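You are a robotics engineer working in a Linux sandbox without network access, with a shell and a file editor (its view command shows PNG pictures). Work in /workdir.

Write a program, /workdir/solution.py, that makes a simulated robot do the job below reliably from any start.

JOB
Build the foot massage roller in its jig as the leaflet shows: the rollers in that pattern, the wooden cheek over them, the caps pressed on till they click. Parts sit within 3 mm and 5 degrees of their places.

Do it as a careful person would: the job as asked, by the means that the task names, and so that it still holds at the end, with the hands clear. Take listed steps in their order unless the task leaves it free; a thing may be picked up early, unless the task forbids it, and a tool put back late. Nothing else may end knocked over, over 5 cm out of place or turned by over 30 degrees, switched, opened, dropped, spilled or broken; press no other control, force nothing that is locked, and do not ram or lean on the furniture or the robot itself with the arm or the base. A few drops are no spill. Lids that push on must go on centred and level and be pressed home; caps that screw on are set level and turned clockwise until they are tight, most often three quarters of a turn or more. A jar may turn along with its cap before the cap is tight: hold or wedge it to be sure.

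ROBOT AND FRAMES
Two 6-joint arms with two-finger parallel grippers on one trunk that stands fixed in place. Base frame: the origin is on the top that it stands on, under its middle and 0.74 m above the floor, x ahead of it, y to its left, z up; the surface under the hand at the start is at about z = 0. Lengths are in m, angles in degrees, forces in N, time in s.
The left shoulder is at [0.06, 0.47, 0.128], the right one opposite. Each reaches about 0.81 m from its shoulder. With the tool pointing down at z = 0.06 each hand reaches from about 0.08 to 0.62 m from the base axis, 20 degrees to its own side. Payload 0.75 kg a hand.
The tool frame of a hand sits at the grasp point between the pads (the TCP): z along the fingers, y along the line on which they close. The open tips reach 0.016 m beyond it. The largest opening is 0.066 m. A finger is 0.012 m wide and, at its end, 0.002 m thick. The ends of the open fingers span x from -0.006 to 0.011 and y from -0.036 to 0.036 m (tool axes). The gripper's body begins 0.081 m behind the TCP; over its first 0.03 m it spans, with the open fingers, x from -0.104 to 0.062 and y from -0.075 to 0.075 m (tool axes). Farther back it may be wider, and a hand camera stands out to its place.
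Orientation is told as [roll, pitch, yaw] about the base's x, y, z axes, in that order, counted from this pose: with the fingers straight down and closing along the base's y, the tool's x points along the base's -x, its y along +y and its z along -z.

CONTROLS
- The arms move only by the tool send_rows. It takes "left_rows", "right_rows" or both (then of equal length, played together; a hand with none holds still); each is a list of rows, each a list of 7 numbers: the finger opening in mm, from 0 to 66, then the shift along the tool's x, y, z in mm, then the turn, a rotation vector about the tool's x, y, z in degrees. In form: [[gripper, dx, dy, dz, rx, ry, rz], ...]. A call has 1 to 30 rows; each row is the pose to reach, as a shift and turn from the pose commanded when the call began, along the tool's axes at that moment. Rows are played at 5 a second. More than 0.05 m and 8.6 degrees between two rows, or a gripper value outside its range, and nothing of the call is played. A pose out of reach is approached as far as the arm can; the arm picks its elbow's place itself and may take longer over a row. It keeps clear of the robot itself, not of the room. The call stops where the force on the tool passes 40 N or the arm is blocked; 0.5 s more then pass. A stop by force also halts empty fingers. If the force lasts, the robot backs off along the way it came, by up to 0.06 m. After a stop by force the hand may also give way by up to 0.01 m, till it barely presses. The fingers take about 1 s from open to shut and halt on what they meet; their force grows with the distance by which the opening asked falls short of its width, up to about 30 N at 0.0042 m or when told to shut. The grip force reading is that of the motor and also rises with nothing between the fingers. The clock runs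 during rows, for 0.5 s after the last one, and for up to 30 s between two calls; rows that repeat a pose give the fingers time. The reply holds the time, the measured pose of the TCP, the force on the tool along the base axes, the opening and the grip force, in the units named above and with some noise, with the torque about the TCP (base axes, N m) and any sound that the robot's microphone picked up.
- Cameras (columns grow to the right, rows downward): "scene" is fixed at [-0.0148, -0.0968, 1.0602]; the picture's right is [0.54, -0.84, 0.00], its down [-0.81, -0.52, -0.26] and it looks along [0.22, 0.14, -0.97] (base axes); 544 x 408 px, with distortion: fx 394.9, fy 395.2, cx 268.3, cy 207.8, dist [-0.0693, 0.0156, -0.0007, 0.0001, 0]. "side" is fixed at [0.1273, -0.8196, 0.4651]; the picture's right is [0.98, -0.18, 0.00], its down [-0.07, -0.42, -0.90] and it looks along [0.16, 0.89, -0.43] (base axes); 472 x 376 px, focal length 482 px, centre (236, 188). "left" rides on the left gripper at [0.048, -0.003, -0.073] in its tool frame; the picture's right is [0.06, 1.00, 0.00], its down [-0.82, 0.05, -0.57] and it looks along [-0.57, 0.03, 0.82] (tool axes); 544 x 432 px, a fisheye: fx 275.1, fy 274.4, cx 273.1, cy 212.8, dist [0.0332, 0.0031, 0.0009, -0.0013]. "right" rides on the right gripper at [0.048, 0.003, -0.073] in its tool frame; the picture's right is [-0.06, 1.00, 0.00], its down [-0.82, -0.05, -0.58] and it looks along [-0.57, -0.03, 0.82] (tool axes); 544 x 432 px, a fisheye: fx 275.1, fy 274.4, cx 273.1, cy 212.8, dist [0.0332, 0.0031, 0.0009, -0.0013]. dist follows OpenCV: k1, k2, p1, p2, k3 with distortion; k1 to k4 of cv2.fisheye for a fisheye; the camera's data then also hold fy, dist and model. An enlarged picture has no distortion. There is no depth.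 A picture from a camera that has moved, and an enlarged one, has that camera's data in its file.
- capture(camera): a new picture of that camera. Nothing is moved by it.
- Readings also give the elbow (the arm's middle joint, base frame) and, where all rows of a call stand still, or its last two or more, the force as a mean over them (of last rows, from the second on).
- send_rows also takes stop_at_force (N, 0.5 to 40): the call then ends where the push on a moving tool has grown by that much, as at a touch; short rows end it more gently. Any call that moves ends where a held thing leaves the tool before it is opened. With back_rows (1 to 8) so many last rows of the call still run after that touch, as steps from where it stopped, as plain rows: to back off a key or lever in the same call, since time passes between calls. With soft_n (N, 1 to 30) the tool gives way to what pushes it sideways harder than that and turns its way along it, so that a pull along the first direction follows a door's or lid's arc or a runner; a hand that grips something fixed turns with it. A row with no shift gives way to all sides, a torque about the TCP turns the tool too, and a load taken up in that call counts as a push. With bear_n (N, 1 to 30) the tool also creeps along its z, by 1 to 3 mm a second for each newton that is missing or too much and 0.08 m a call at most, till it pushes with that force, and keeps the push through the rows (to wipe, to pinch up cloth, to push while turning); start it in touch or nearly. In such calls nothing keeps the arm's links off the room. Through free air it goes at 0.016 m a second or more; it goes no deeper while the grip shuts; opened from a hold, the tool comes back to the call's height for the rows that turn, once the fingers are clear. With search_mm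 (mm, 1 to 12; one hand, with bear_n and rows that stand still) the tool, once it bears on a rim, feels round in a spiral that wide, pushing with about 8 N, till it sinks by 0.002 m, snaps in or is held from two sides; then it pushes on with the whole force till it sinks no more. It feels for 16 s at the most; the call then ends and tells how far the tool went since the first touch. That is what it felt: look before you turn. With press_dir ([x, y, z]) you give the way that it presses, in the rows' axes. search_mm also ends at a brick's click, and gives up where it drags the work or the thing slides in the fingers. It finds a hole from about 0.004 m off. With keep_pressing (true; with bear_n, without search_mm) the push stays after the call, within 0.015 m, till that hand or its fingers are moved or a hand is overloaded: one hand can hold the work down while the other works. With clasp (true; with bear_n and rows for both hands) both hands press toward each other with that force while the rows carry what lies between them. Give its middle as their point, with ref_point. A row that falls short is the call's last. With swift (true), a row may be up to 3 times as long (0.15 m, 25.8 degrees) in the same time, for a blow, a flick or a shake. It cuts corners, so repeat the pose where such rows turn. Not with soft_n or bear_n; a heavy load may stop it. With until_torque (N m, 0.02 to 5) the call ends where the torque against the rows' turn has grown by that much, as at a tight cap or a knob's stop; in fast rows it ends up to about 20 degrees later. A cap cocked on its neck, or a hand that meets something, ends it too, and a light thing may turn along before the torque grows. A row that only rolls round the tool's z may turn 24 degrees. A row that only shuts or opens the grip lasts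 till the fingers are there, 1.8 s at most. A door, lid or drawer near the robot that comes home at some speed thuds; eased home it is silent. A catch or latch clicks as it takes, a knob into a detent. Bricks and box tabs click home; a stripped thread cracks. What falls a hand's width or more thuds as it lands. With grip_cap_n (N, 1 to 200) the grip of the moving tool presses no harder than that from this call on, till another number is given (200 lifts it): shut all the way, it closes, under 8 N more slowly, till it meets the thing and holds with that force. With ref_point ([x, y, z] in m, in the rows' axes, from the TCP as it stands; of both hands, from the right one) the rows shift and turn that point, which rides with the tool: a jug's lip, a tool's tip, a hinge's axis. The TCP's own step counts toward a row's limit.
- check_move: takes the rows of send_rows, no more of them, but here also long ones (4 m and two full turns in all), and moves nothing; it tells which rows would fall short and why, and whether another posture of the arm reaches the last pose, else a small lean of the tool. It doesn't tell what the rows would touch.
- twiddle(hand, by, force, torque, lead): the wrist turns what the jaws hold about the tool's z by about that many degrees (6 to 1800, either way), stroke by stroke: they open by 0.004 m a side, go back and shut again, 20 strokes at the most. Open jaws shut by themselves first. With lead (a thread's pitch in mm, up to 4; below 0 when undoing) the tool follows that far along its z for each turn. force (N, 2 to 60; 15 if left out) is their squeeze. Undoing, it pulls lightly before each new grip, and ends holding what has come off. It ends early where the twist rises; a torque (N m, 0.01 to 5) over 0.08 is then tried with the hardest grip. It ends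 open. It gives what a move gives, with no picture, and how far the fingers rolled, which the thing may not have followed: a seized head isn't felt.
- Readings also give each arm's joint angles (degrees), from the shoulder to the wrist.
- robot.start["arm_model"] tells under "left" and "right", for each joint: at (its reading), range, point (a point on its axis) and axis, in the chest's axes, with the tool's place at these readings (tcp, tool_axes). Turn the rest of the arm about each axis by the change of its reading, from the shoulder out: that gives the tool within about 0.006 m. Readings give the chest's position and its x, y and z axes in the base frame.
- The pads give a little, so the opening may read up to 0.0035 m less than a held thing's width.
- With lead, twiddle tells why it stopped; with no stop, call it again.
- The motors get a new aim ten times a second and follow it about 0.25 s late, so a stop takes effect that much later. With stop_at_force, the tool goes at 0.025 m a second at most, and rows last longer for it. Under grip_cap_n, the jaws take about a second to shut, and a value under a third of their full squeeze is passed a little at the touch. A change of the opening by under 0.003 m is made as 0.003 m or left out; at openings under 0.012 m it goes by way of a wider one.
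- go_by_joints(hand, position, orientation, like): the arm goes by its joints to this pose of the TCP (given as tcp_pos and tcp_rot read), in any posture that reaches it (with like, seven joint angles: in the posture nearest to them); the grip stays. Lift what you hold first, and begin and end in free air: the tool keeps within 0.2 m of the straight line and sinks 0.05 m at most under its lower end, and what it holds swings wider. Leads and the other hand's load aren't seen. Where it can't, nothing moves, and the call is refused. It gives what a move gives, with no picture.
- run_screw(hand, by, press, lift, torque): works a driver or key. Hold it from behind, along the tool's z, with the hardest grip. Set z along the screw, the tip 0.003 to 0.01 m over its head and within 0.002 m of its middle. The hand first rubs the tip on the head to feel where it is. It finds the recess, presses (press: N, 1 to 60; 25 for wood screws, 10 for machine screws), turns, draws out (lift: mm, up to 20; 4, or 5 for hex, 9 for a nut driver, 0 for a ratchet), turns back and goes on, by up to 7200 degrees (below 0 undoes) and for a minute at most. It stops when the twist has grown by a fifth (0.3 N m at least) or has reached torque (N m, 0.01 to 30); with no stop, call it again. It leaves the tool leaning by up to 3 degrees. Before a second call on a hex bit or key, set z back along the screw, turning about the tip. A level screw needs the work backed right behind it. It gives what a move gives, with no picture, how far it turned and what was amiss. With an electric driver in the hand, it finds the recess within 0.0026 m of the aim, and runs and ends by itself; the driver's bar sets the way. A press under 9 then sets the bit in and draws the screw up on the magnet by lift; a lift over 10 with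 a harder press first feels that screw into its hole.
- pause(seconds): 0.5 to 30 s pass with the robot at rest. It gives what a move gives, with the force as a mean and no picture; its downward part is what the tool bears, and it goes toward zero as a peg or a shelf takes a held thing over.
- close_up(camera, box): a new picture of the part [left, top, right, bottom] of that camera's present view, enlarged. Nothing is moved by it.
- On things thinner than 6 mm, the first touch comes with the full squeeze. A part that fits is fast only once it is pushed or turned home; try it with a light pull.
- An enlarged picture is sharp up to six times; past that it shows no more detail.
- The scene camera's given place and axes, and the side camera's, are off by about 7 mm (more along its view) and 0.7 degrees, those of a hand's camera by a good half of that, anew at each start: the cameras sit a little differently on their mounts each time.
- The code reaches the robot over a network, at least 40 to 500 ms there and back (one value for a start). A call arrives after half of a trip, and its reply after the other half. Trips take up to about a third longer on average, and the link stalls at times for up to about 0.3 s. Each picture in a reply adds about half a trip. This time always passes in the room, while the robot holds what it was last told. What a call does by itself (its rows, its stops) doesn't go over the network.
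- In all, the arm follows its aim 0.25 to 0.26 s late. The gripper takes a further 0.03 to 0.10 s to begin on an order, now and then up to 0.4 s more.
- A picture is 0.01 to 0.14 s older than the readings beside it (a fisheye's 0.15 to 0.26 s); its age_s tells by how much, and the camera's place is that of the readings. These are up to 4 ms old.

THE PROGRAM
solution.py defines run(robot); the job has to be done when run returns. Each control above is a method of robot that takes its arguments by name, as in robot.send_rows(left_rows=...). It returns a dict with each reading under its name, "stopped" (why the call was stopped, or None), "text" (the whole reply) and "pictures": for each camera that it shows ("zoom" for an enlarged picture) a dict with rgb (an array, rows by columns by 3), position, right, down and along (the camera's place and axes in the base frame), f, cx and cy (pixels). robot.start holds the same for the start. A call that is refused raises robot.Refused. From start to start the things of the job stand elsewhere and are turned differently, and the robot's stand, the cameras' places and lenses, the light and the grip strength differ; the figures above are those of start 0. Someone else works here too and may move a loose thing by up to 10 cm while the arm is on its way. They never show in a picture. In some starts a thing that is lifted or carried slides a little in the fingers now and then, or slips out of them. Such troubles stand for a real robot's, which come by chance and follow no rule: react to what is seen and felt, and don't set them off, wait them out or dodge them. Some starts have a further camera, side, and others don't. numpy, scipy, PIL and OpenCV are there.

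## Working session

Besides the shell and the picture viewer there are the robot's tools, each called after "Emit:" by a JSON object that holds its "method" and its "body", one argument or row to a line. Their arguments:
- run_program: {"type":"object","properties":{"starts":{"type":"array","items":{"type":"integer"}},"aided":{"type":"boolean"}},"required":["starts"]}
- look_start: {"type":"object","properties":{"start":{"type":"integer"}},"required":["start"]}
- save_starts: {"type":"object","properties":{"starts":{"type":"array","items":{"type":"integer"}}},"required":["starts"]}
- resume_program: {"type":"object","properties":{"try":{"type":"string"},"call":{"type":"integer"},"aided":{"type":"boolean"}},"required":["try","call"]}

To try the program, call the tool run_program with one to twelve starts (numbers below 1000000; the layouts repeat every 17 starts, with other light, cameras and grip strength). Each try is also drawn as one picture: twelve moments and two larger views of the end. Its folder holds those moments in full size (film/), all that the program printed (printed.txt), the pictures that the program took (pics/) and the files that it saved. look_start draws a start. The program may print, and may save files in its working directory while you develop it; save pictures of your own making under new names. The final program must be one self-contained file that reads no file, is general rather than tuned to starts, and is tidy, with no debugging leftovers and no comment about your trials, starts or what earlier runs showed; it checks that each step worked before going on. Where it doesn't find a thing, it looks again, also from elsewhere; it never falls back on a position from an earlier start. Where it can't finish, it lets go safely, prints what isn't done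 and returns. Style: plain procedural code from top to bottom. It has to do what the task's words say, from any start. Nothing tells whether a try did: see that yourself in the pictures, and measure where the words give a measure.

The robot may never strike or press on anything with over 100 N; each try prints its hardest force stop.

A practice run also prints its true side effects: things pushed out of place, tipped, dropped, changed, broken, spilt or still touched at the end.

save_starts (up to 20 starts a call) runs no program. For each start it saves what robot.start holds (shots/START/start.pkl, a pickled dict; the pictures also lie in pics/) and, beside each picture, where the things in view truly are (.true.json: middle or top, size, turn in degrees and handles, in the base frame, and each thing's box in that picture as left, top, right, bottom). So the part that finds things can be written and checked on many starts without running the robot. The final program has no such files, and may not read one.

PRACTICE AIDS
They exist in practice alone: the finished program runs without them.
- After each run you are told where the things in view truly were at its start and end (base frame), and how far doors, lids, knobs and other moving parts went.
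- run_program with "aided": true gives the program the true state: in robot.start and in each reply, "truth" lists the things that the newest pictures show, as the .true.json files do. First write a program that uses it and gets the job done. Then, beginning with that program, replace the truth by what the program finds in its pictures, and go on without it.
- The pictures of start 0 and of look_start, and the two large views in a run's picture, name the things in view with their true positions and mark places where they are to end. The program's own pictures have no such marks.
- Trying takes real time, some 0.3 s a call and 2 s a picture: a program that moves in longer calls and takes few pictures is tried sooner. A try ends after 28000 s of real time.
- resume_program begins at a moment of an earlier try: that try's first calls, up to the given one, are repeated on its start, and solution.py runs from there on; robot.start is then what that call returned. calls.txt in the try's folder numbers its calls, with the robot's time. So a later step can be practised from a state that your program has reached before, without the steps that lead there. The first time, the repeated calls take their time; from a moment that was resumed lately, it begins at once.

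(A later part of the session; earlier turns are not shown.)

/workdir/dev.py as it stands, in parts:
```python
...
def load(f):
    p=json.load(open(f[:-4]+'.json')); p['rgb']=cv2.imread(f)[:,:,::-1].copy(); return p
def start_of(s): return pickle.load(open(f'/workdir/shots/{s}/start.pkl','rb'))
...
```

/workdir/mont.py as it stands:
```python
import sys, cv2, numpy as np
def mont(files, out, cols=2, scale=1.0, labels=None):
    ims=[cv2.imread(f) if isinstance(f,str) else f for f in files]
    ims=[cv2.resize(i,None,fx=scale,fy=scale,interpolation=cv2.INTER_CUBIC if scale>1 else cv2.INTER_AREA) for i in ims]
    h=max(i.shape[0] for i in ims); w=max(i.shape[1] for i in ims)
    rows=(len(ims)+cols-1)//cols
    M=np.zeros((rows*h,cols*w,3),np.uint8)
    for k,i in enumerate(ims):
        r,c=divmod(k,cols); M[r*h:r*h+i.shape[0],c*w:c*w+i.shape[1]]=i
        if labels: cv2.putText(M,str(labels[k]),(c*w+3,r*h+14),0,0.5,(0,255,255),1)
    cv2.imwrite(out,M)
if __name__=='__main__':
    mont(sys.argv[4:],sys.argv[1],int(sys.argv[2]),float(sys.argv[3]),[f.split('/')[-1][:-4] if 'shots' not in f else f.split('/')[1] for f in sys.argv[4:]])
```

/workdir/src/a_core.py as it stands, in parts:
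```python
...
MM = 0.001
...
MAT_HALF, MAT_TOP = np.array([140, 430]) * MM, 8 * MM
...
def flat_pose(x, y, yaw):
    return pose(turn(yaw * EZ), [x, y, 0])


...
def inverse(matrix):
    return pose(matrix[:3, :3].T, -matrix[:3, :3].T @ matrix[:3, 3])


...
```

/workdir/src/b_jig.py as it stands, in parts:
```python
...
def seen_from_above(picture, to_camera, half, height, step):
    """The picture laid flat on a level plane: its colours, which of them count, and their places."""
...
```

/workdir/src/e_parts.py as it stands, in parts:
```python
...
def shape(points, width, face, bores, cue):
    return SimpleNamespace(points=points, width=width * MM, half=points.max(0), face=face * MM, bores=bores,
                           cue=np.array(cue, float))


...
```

View /workdir/v/a.png

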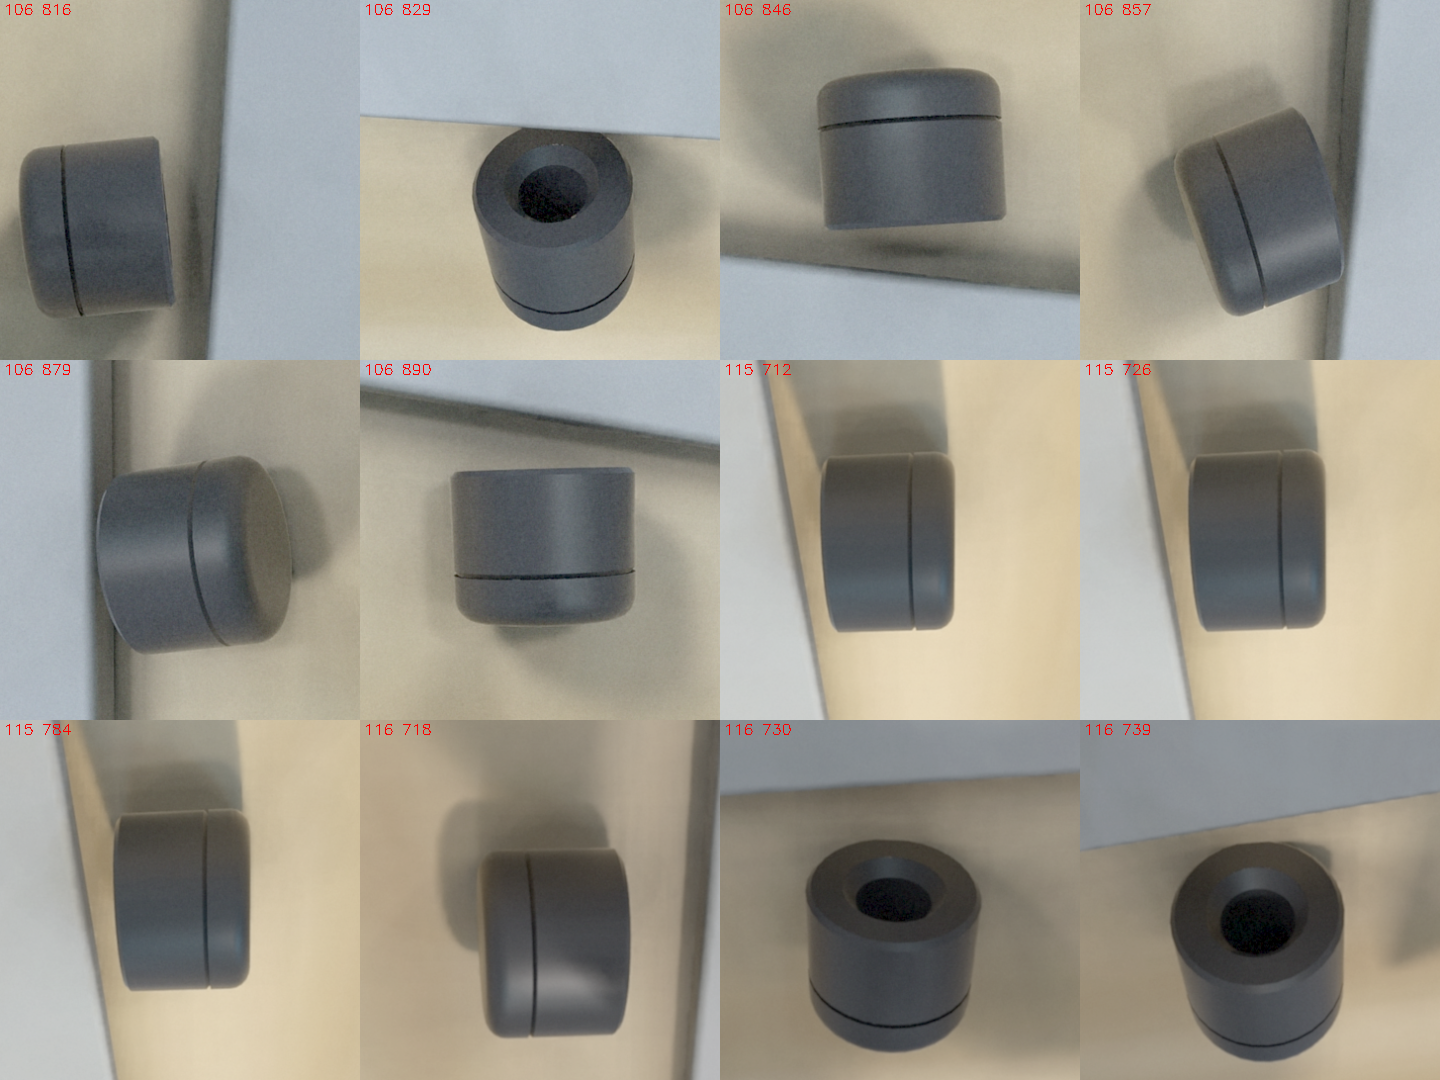

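```bash
cd /workdir; grep -h -A1 "STOP" runs/010_*/log.txt | grep -v "^--" | grep -v " pic " | tr '\n' ' ' | sed 's/ \([0-9.]* STOP\)/\n\1/g' | sed 's/(the readings.*measured one//; s/right j\|left j//' | cut -c1-200 | head -40; grep -B6 -A3 "passed its" runs/010_start104/log.txt | grep -v " pic "| cut -c1-200;  grep -B5 "496.8 STOP" runs/010_start106/log.txt | grep -v " pic " | cut -c1-170
cat > t32.py <<'E'
from dev import *
S=pickle.load(open('scene.pkl','rb')); ims=[]
for s in (13,4,14,1,7,12):
    eye,jig=S[s][:2]; p=start_of(s)['pictures']['scene']
    J=jig if np.shape(jig)==(4,4) else flat_pose(jig[0],jig[1],0)
    c,v,pl=seen_from_above(p,inverse(eye)@J,(.2,.5),8*MM,.0016)
    im=np.ascontiguousarray(c.astype(np.uint8)[:,:,::-1])
    a=((np.array([.2,.5])-MAT_HALF)/.0016).astype(int); b=((np.array([.2,.5])+MAT_HALF)/.0016).astype(int)
    cv2.rectangle(im,tuple(int(x) for x in a),tuple(int(x) for x in b),(0,0,255),1); ims.append(im)
cv2.imwrite('v/a.png',np.hstack(ims))
E
python3 t32.py
```

```text
769.0 STOP None w 3 (row 3: the arm would meet the robot's body; short by 0.004 m and 0.0 degrees)  [ 50.33 -18.57 151.9    1.51  60.58  -0.  ] 
780.2 STOP None w 11 (row 11: the arm would meet the robot's body; short by 0.01 m and 1.0 degrees) right  [ 34.74 -18.48 139.88   9.71  85.61  13.19] 
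893.6 STOP None w 1 (row 1: the arm would meet the robot's body; short by 0.005 m and 2.0 degrees)  [ 59.81 -11.89 142.11  -4.02  78.73  -9.22] 
911.3 STOP None w 14 (row 14: the arm would meet the robot's body; short by 0.008 m and 2.0 degrees) right [ 69.21 -10.67 137.63  -9.73  90.08 162.19] 
926.0 STOP None w 7 (row 7: the arm would meet the robot's body; short by 0.008 m and 0.0 degrees)  [ 49.18 -29.16 144.24   1.81  78.94   1.2 ] 
934.7 STOP None w 10 (row 10: the arm would meet the robot's body; short by 0.017 m and 0.0 degrees) right [ 60.14 -15.75 139.3   -4.38  84.91 -10.8 ] 
950.4 STOP None w 15 (row 15: the arm would meet the robot's body; short by 0.007 m and 0.0 degrees) right [ 64.47  -9.2  136.77  -7.1   90.69 167.83] 
965.8 STOP None w 10 (row 10: the arm would meet the robot's body; short by 0.003 m and 1.0 degrees) right [ 34.21 -18.56 139.89   9.93  85.51  12.99] 
974.7 STOP None w 7 (row 7: the arm would meet the robot's body; short by 0.005 m and 0.0 degrees)  [ 48.98 -28.85 144.36   2.11  78.3    2.4 ] 
988.4 STOP None w 8 (row 8: the arm would meet the robot's body; short by 0.003 m and 3.0 degrees)  [  30.24  -13.08  137.98   12.56   90.02 -157.14]
1003.0 STOP None w 9 (row 9: the arm would meet the robot's body; short by 0.004 m and 0.0 degrees)  [ 61.39 -16.06 139.42  -5.15  84.89 -11.54]
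1018.8 STOP None w 15 (row 15: the arm would meet the robot's body; short by 0.007 m and 1.0 degrees) right [ 66.94 -10.07 137.14  -8.36  90.51 165.  ] 
446.5 STOP stopped in row 6 (left hand): the force on the tool passed its limit at 54 N   [ 72.06  40.72  46.3  -27.44  84.4   54.31]  446.5 gave up 
491.6 STOP None w 6 (row 6: joint 5 at its end (1 is at the shoulder); short by 0.009 m and 0.0 degrees) r [  42.36   32.8    51.81   15.04  125.68 -159.61] 
493.6 STOP None w 2 (row 2: joint 5 at its end (1 is at the shoulder); short by 0.006 m and 0.0 degrees) r [  42.34   32.74   51.77   15.07  125.65 -159.6 ] 
495.2 STOP None w 2 (row 2: joint 5 at its end (1 is at the shoulder); short by 0.005 m and 0.0 degrees) r [  42.33   32.74   51.7    15.12  125.68 -159.59] 
496.8 STOP None w 2 (row 2: joint 5 at its end (1 is at the shoulder); short by 0.005 m and 0.0 degrees) r [  42.36   32.7    51.69   15.08  125.52 -159.59] 
498.9 STOP None w 2 (row 2: joint 5 at its end (1 is at the shoulder); short by 0.005 m and 0.0 degrees) r [  42.39   32.61   51.61   15.21  125.79 -159.51] 
501.4 STOP None w 2 (row 2: joint 5 at its end (1 is at the shoulder); short by 0.011 m and 1.0 degrees) r [  42.38   32.6    51.58   15.92  125.78 -158.68] 
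910.0 STOP stopped in row 8 (right hand): the force on the tool passed its limit at 44 N   [ 70.72  12.26 112.11  69.42  26.61 -97.69] 
911.1 STOP stopped in row 3 (right hand): the force on the tool passed its limit at 46 N   [  70.78   12.31  112.48   72.7    25.95 -100.51] 
552.0 STOP None w 3 (row 3: the arm would meet the robot's body; short by 0.006 m and 0.0 degrees) right_t [ 42.8  -19.69 150.52  -4.78  54.71 139.24] 
571.9 STOP None w 3 (row 3: the arm would meet the robot's body; short by 0.006 m and 1.0 degrees) right_t [ 40.51 -34.84 156.    -2.81  50.1   46.6 ] 
539.3 STOP None w 5 (row 5: the arm is stretched; short by 0.021 m and 1.0 degrees) right_tcp_pos: [0.256, [ 74.3   53.5   14.41  -6.42 105.92  44.93] 
830.7 STOP None w 7 (row 7: joint 5 at its end (1 is at the shoulder); short by 0.008 m and 0.0 degrees) r [  22.7    29.4    56.08   18.04  125.3  -153.2 ] 
962.2 STOP None w 2 (row 2: the arm would meet the robot's body; short by 0.006 m and 0.0 degrees)  [ 43.23 -27.14 157.98  35.13  36.01 103.61] 
175.0 STOP None w 3 (row 3: the arm would meet the robot's body; short by 0.003 m and 0.0 degrees) right_t [ 85.7  -29.98 161.51  -0.08  28.58   3.41] 
 418.8 entered [  0.05   0.21 -13.48] [ 0.2 -0.2  3.2]
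 421.3 let go [ 301.72 -125.    115.51]
 428.6 in place 0.70 [ 0.65 -0.29 -0.03]
 428.6 SLOT wood 1 107.00
 428.6 grasp left [ 220.83 -129.29   20.91] axis [ 0. -0.  1.] cost 1.79 held [-0.5  -0.   -0.87] [ 83.61  53.42  48.14 -31.32  69.57  71.12]
 446.5 STOP stopped in row 6 (left hand): the force on the tool passed its limit at 54 N (the readings are from after the stop); the commanded pose is now the measured one  [ 72.06  40.72  46.3  -27.4
 446.5 gave up
 458.9 SLOT wood 1 107.00
r [  42.34   32.74   51.77   15.07  125.65 -159.6 ]
 493.6 fitting 0.28 drop 6.00 [ 58.23  -4.   106.33  14.65  50.61 -21.48]
 495.2 STOP None w 2 (row 2: joint 5 at its end (1 is at the shoulder); short by 0.005 m and 0.0 degrees)
r [  42.33   32.74   51.7    15.12  125.68 -159.59]
 495.2 fitting 0.28 drop 6.00 [ 58.23  -4.   106.33  14.65  50.61 -21.48]
 496.8 STOP None w 2 (row 2: joint 5 at its end (1 is at the shoulder); short by 0.005 m and 0.0 degrees)
```

View /workdir/v/a.png

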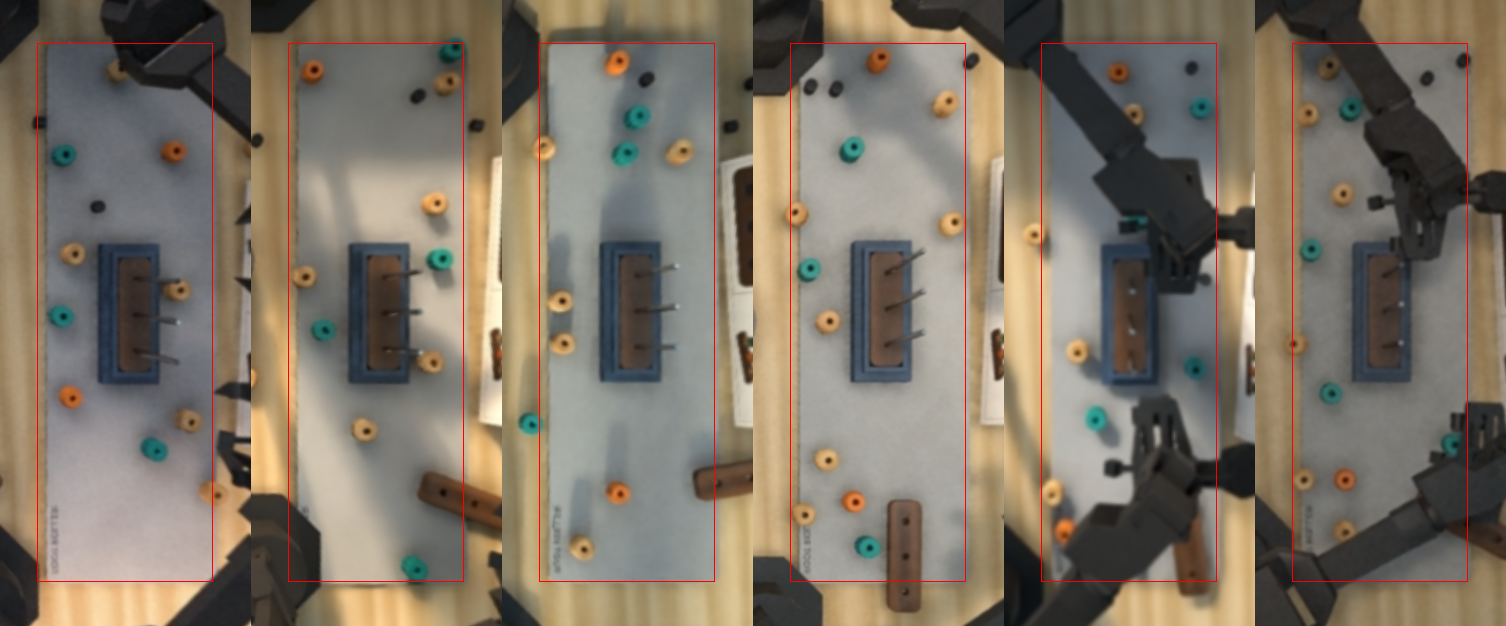

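```bash
cd /workdir; ls; wc -l src/*.py; cat build.py; cat src/a_core.py src/b_jig.py
```

```text
build.py
det.pkl
dev.py
exp.py
fing.pkl
jf.pkl
jigfit0.py
kin.pkl
leaf.pkl
lib0.py
mont.py
pics
runs
scene.pkl
shots
solution.py
src
start0
t1.py
t10.py
t11.py
t12.py
t13.py
t14.py
t15.py
t16.py
t17.py
t18.py
t19.py
t2.py
t20.py
t21.py
t22.py
t23.py
t24.py
t25.py
t26.py
t27.py
t28.py
t29.py
t3.py
t30.py
t31.py
t32.py
t4.py
t5.py
t6.py
t7.py
t8.py
t9.py
v
vis0.py
w0.pkl
  229 src/a_core.py
   96 src/b_jig.py
   65 src/c_arm.py
  120 src/d_calib.py
   72 src/e_parts.py
   61 src/f_room.py
  176 src/g_move.py
  145 src/h_find.py
  105 src/h_survey.py
  154 src/i_plan.py
  205 src/j_hand.py
   83 src/k_job.py
   31 src/z_dev.py
 1542 total
import sys,glob,re
mode=sys.argv[1]
src=''.join(open(f).read() for f in sorted(glob.glob('/workdir/src/*.py')) if mode!='final' or '/z_' not in f)
if mode=='final': src=''.join(l for l in src.splitlines(True) if not l.rstrip().endswith('# DEV'))
elif mode=='dev': src+='\n_job = run\ndef run(robot): _dev_run(_job, robot)\n'
else: src+=open(mode).read()+'\ndef run(robot): _dev_run(experiment, robot)\n'
compile(src,'solution.py','exec'); open('/workdir/solution.py','w').write(src); print(len(src.splitlines()),'lines')
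"""Builds the foot massage roller in its jig: twelve rollers, the top cheek, three caps.

Lengths are in metres and angles in radians unless a name or a comment says otherwise.
A pose is a 4 x 4 matrix. A part's frame has its origin in the middle and z along the bore.
"""
from functools import lru_cache
from types import SimpleNamespace

import cv2
import numpy as np
from scipy.optimize import least_squares
from scipy.spatial import ConvexHull
from scipy.spatial.transform import Rotation

MM = 0.001
DEG = np.pi / 180
EX, EY, EZ = np.eye(3)
TOOL_DOWN = np.diag([-1.0, 1.0, -1.0])

# The leaflet's pattern, layer by layer from below, for the right, the middle and the left rod.
LAYERS = [("wood", "orange", "wood"),
          ("teal", "wood", "teal"),
          ("teal", "wood", "teal"),
          ("wood", "orange", "wood")]

# The jig, about the foot of its middle rod on the table; the rods stand in a row along y.
MAT_HALF, MAT_TOP = np.array([140, 430]) * MM, 8 * MM
PLATE_HALF, PLATE_TOP = np.array([45, 110]) * MM, 27 * MM
FRAME_HALF, FRAME_TOP = np.array([33.5, 96.55]) * MM, 38.55 * MM
POCKET_HALF, STACK_FOOT = np.array([25.75, 88.9]) * MM, 42 * MM
ROD_PITCH, ROD_RADIUS, ROD_TIP_RADIUS, ROD_TOP = 55 * MM, 4 * MM, 2.67 * MM, 171.8 * MM
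CAP_SEAT = ROD_TOP - 3 * MM

# The bench, from the jig: its top, a post, and the lower front edge of the shelf that the posts carry.
BENCH_HALF, BENCH_POST, SHELF_CORNER = np.array([0.4, 0.6]), np.array([0.375, 0.445, 0]), np.array([0.18, 0, 0.46])

# The leaflet stands behind the jig. Its frame has its origin in the middle of its foot and x up the sheet.
LEAFLET_PLACE, LEAFLET_LEAN, LEAFLET_HALF = np.array([180 * MM, 0, 0]), 60 * DEG, np.array([150, 210]) * MM
PRINTED_CHEEK = np.array([44.5, -103, 0]) * MM, np.array([25.5, 92]) * MM

# Colour cues: weights of red, green and blue that rise on leaving a thing across its outline.
ANY, DARK, LIGHT = np.zeros(3), np.ones(3) / 2, -np.ones(3) / 2
BLUE = np.array([1.5, 0, -1.5])


# ---------------------------------------------------------------- geometry

def turn(vector):
    return cv2.Rodrigues(np.asarray(vector, float))[0]


def turn_vector(rotation):
    return Rotation.from_matrix(rotation).as_rotvec()


def pose(rotation, position):
    matrix = np.eye(4)
    matrix[:3, :3], matrix[:3, 3] = rotation, position
    return matrix


def shift(vector):
    return pose(np.eye(3), vector)


def nudge(six):
    return pose(turn(six[3:6]), six[:3])


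def flat_pose(x, y, yaw):
    return pose(turn(yaw * EZ), [x, y, 0])


def tool_turn(yaw, lean):
    """The tool pointing down, turned by yaw, with its body leant toward its camera's side."""
    return turn(yaw * EZ) @ turn(-lean * EY) @ TOOL_DOWN


def inverse(matrix):
    return pose(matrix[:3, :3].T, -matrix[:3, :3].T @ matrix[:3, 3])


def apply(matrix, points):
    return np.asarray(points) @ matrix[:3, :3].T + matrix[:3, 3]


def length(vectors):
    return np.linalg.norm(vectors, axis=-1)


def unit(vectors):
    return vectors / (length(vectors)[..., None] + 1e-12)


def angle_between(a, b):
    return np.arctan2(length(np.cross(a, b)), np.dot(a, b))


def swing(a, b):
    """The shortest rotation that takes direction a to direction b."""
    return turn(unit(np.cross(a, b) + 1e-9 * EX) * angle_between(a, b))


# ---------------------------------------------------------------- cameras and edges

def camera_pose(picture):
    axes = np.array([picture["right"], picture["down"], picture["along"]]).T
    return pose(Rotation.from_matrix(axes).as_matrix(), picture["position"])


def project(picture, points):
    """Pixels of points given in the camera's frame."""
    x, y, z = np.moveaxis(points, -1, 0)
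    if picture.get("model") == "fisheye":
        radius = np.hypot(x, y) + 1e-12
        off_axis = np.minimum(np.arctan2(radius, z), 1.5)
        scale = off_axis * np.polyval([*picture["dist"][::-1], 1], off_axis ** 2) / radius
        x, y = x * scale, y * scale
    else:
        z = np.maximum(z, 0.2 * np.hypot(x, y) + 1e-6)
        x, y = x / z, y / z
        if picture.get("dist") is not None:
            k1, k2, p1, p2, k3 = picture["dist"]
            r2 = np.minimum(x * x + y * y, 1.5)
            scale = np.polyval([k3, k2, k1, 1], r2)
            x, y = (x * scale + 2 * p1 * x * y + p2 * (r2 + 2 * x * x),
                    y * scale + 2 * p2 * x * y + p1 * (r2 + 2 * y * y))
    return np.stack([picture["cx"] + picture["f"] * x, picture["cy"] + picture.get("fy", picture["f"]) * y], -1)


def in_picture(picture, pixels, border=3):
    height, width = picture["rgb"].shape[:2]
    inside = ((pixels > border) & (pixels < [width - 1 - border, height - 1 - border])).all(-1)
    if picture.get("model") == "fisheye":
        inside &= length(pixels - [picture["cx"], picture["cy"]]) < 1.08 * picture["f"]
    if "hidden" in picture:
        columns, rows = np.moveaxis(np.clip(pixels, 0, [width - 1, height - 1]).astype(int), -1, 0)
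        inside &= picture["hidden"][rows, columns] == 0
    return inside


def sample(picture, pixels, blur):
    """Colours at an array of pixels, from the picture smoothed by so many pixels."""
    grid, size = pixels.reshape(len(pixels), -1, 2), np.array(picture["rgb"].shape[1::-1])
    low = np.clip(grid.min((0, 1)) - 3 * blur - 1, 0, size - 2).astype(int)
    high = np.clip(grid.max((0, 1)) + 3 * blur + 2, low + 2, size).astype(int)
    patch = cv2.GaussianBlur(picture["rgb"][low[1]:high[1], low[0]:high[0]].astype(np.float32), (0, 0), blur)
    colours = cv2.remap(patch, (grid - low).astype(np.float32), None, cv2.INTER_LINEAR, borderMode=cv2.BORDER_REPLICATE)
    return colours.reshape(*pixels.shape[:-1], 3)


def edge(points, along, outward, cue):
    """Rows of an outline: a point, the edge's direction, a direction out of the thing, a colour cue."""
    return np.hstack(np.broadcast_arrays(points, along, outward, cue))


def line(start, end, count, outward, cue):
    start, end = np.asarray(start, float), np.asarray(end, float)
    steps = (np.arange(count)[:, None] + 0.5) / count
    return edge(start + steps * (end - start), unit(end - start), np.asarray(outward, float), cue)


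def ring(centre, radius, count, cue):
    around = np.arange(count) * 2 * np.pi / count
    outward = np.stack([np.cos(around), np.sin(around), 0 * around], -1)
    return edge(centre + radius * outward, np.cross(EZ, outward), outward, cue)


def outline_pixels(picture, to_camera, outline):
    """Where an outline lies in a picture, and its outward normals there."""
    points = outline[:, :3]
    pixels, ahead, out = project(picture, apply(to_camera, [points, points + 1e-4 * outline[:, 3:6],
                                                            points + 1e-4 * outline[:, 6:9]]))
    normals = unit(ahead - pixels)[:, ::-1] * [-1, 1]
    return pixels, normals * np.sign(((out - pixels) * normals).sum(-1))[:, None]


def find_edges(picture, pixels, normals, cues, reach):
    """How far along each normal the best edge lies within reach (pixels), and whether there is one."""
    stride = max(0.5, reach / 16)
    steps = np.arange(-np.ceil(reach / stride) - 2, np.ceil(reach / stride) + 2.5) * stride
    spots = pixels[:, None] + steps[:, None] * normals[:, None]
    sideways = normals[:, None, ::-1] * [-1, 1]
    strips = np.stack([spots + side * sideways for side in (-1.5, 0, 1.5)], 1)
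    profile = sample(picture, strips, max(0.8, stride * 1.5)).mean(1)
    change = (profile[:, 2:] - profile[:, :-2]) / (profile.mean(1, keepdims=True) + 12)
    strength = np.where(cues.any(1)[:, None], np.einsum("nsc,nc->ns", change, cues), length(change))
    before, here, after = strength[:, :-2], strength[:, 1:-1], strength[:, 2:]
    peaks = np.where((here >= before) & (here >= after), here, 0)
    best = np.argmax(np.sqrt(np.maximum(peaks, 0)) * np.exp(-0.5 * (steps[2:-2] / reach) ** 2), 1)
    pick = np.arange(len(best)), best
    bend = np.minimum(before[pick] - 2 * here[pick] + after[pick], -1e-9)
    offsets = steps[2:-2][best] + stride * np.clip(0.5 * (before[pick] - after[pick]) / bend, -1, 1)
    return offsets, peaks[pick] > 0.02


def fit_edges(views, values, expected, spread, reaches):
    """Adjusts values till outlines lie on the edges in pictures.

    A view is (picture, place, draw): place(values) is the pose of the thing in the camera's frame and
    draw(pose) its visible outline. The values are held loosely to expected +- spread. Each of the reaches
    (pixels) is one round. Returns the values and, for each view, the share of its outline that is met.
    """
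    values, shares = np.array(values, float), []
    for reach in reaches:
        slopes, misses, shares = [np.zeros((0, len(values)))], [np.zeros(0)], []
        for picture, place, draw in views:
            to_camera = place(values)
            outline = draw(to_camera)
            pixels, normals = outline_pixels(picture, to_camera, outline)
            seen = in_picture(picture, pixels)
            if seen.sum() < 6:
                shares.append(0.0)
                continue
            outline, pixels, normals = outline[seen], pixels[seen], normals[seen]
            offsets, found = find_edges(picture, pixels, normals, outline[:, 9:], reach)
            moved = np.array([apply(place(values + step), outline[:, :3]) for step in np.diag(spread) * 1e-3])
            slopes.append(((project(picture, moved) - pixels) * normals).sum(-1).T[found] * 1e3)
            misses.append(offsets[found])
            shares.append(np.mean(found & (abs(offsets) < 0.5 * reach)))
        slopes, misses = np.vstack(slopes), np.concatenate(misses)
        step = np.zeros(len(values))
        for scale in reach * np.array([1, 0.6, 0.4, 0.3, 0.25, 0.25]):
            weights = 1 / (scale ** 2 + (misses - slopes @ step) ** 2) / 8
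            step = np.linalg.solve(slopes.T * weights @ slopes + np.eye(len(values)),
                                   slopes.T * weights @ misses + (expected - values) / spread)
        values += step * spread
    return values, shares


# ---------------------------------------------------------------- the jig and the leaflet

def box_side(half, height, out, share, cue, facing=1):
    """The middle share of the level edge of a box that lies in direction out."""
    along = np.cross(EZ, out)
    middle = out * (half @ abs(out[:2])) + height * EZ
    span = along * (half @ abs(along[:2])) * share
    return line(middle - span, middle + span, 30 if out[0] else 14, facing * out, cue)


def blue_outline(to_camera):
    """The edges of the jig that have its blue on one side only."""
    eye, rows = inverse(to_camera)[:3, 3], []
    for out in (EX, -EX, EY, -EY):
        beyond_plate, beyond_frame = (eye @ out - half @ abs(out[:2]) for half in (PLATE_HALF, FRAME_HALF))
        if beyond_frame > -0.9 * (eye[2] - FRAME_TOP):
            rows.append(box_side(PLATE_HALF, MAT_TOP if beyond_plate > 0 else PLATE_TOP, out, 0.97, BLUE))
        height = FRAME_TOP if beyond_frame > -18 * MM else STACK_FOOT - 1.6 * MM
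        rows.append(box_side(POCKET_HALF, height, out, 0.85 if out[0] else 0.55, BLUE, -1))
    return np.vstack(rows)


def rod_foot(rod):
    return (rod - 1) * ROD_PITCH * EY


def jig_outline(to_camera):
    eye, rows = inverse(to_camera)[:3, 3], [blue_outline(to_camera)]
    for out in (EX, -EX, EY, -EY):
        beyond_frame = eye @ out - FRAME_HALF @ abs(out[:2])
        if beyond_frame > -0.9 * (eye[2] - FRAME_TOP):
            rows.append(box_side(FRAME_HALF, FRAME_TOP, out, 0.97, ANY))
        if beyond_frame > 45 * MM:
            rows.append(box_side(PLATE_HALF, PLATE_TOP, out, 0.97, ANY))
            rows.append(box_side(FRAME_HALF, PLATE_TOP, out, 0.97, ANY))
    for foot in map(rod_foot, range(3)):
        rows.append(ring(foot + ROD_TOP * EZ, ROD_TIP_RADIUS, 12, ANY))
        if length((eye - foot)[:2]) > 20 * MM:
            beside = unit(np.cross(EZ, eye - foot)) * ROD_RADIUS
            rows += [line(foot + out + 50 * MM * EZ, foot + out + (ROD_TOP - 4 * MM) * EZ, 16, out, ANY)
                     for out in (beside, -beside)]
    return np.vstack(rows)


def seen_from_above(picture, to_camera, half, height, step):
    """The picture laid flat on a level plane: its colours, which of them count, and their places."""
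    xs, ys = np.meshgrid(*(np.arange(-size, size + step / 2, step) for size in half))
    places = np.stack([xs, ys, 0 * xs + height], -1)
    pixels = project(picture, apply(to_camera, places))
    blur = np.clip(0.5 * step * picture["f"] / length(to_camera[:3, 3]), 0.7, 4)
    return sample(picture, pixels, blur), in_picture(picture, pixels), places


def locate_jig(picture, guess):
    """The jig's pose in the camera's frame, searched for round a guess, and the share of it that is seen."""
    colours, valid, places = seen_from_above(picture, guess, (0.16, 0.24), 33 * MM, 2 * MM)
    blueness = np.where(valid, np.clip(np.log((colours[..., 2] + 12) / (colours[..., 0] + 12)), -0.1, 0.5), 0.1)
    window = places[55:-55, 45:-45]
    matches = []
    for yaw in np.arange(-14, 15, 2) * DEG:
        away = abs(window @ turn(yaw * EZ))[..., :2]
        blue = (away < PLATE_HALF).all(-1) & ~(away < POCKET_HALF).all(-1)
        rest = (away < PLATE_HALF + 12 * MM).all(-1) & ~blue
        pattern = (blue / blue.sum() - rest / rest.sum()).astype(np.float32)
        _, score, _, (column, row) = cv2.minMaxLoc(cv2.matchTemplate(blueness.astype(np.float32), pattern, cv2.TM_CCORR))
        matches.append((score, *(places[row, column] - window[0, 0])[:2], yaw))
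    rough = guess @ flat_pose(*max(matches)[1:])
    pixels_per_mm = picture["f"] * MM / length(rough[:3, 3])
    values, spread = np.zeros(6), np.repeat([15 * MM, 3 * DEG], 3)
    for draw, reaches in ((blue_outline, [12, 8, 5, 3]), (jig_outline, [4, 3, 2])):
        view = (picture, lambda six: rough @ nudge(six), draw)
        values, shares = fit_edges([view], values, np.zeros(6), spread, np.maximum(np.array(reaches) * pixels_per_mm, 1.5))
    return rough @ nudge(values), shares[0]


def leaflet_outline(_):
    """The sheet's border and the dark cheek that is printed on it."""
    rows = []
    for centre, half, cue in (([LEAFLET_HALF[0], 0, 0], LEAFLET_HALF, LIGHT), (*PRINTED_CHEEK, DARK)):
        for out in (EX, -EX, EY, -EY):
            rows.append(box_side(half, 0, out, 0.8, cue))
            rows[-1][:, :3] += centre
    return np.vstack(rows)


def leaflet_pose(jig, values):
    return jig @ flat_pose(*values) @ pose(turn(-LEAFLET_LEAN * EY), 6 * MM * EZ)


def locate_leaflet(world, pictures):
    views = [(picture, lambda values, eye=picture["eye"]: inverse(eye) @ leaflet_pose(world.jig, values),
              leaflet_outline) for picture in pictures]
    fits = [fit_edges(views, LEAFLET_PLACE + [x, y, yaw], LEAFLET_PLACE, [20 * MM, 20 * MM, 5 * DEG], [16, 10, 6, 3, 2])
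            for x in (-15 * MM, 15 * MM) for y in (-15 * MM, 15 * MM) for yaw in (-4 * DEG, 4 * DEG)]
    world.leaflet = leaflet_pose(world.jig, max(fits, key=lambda fit: sum(fit[1]))[0])
```

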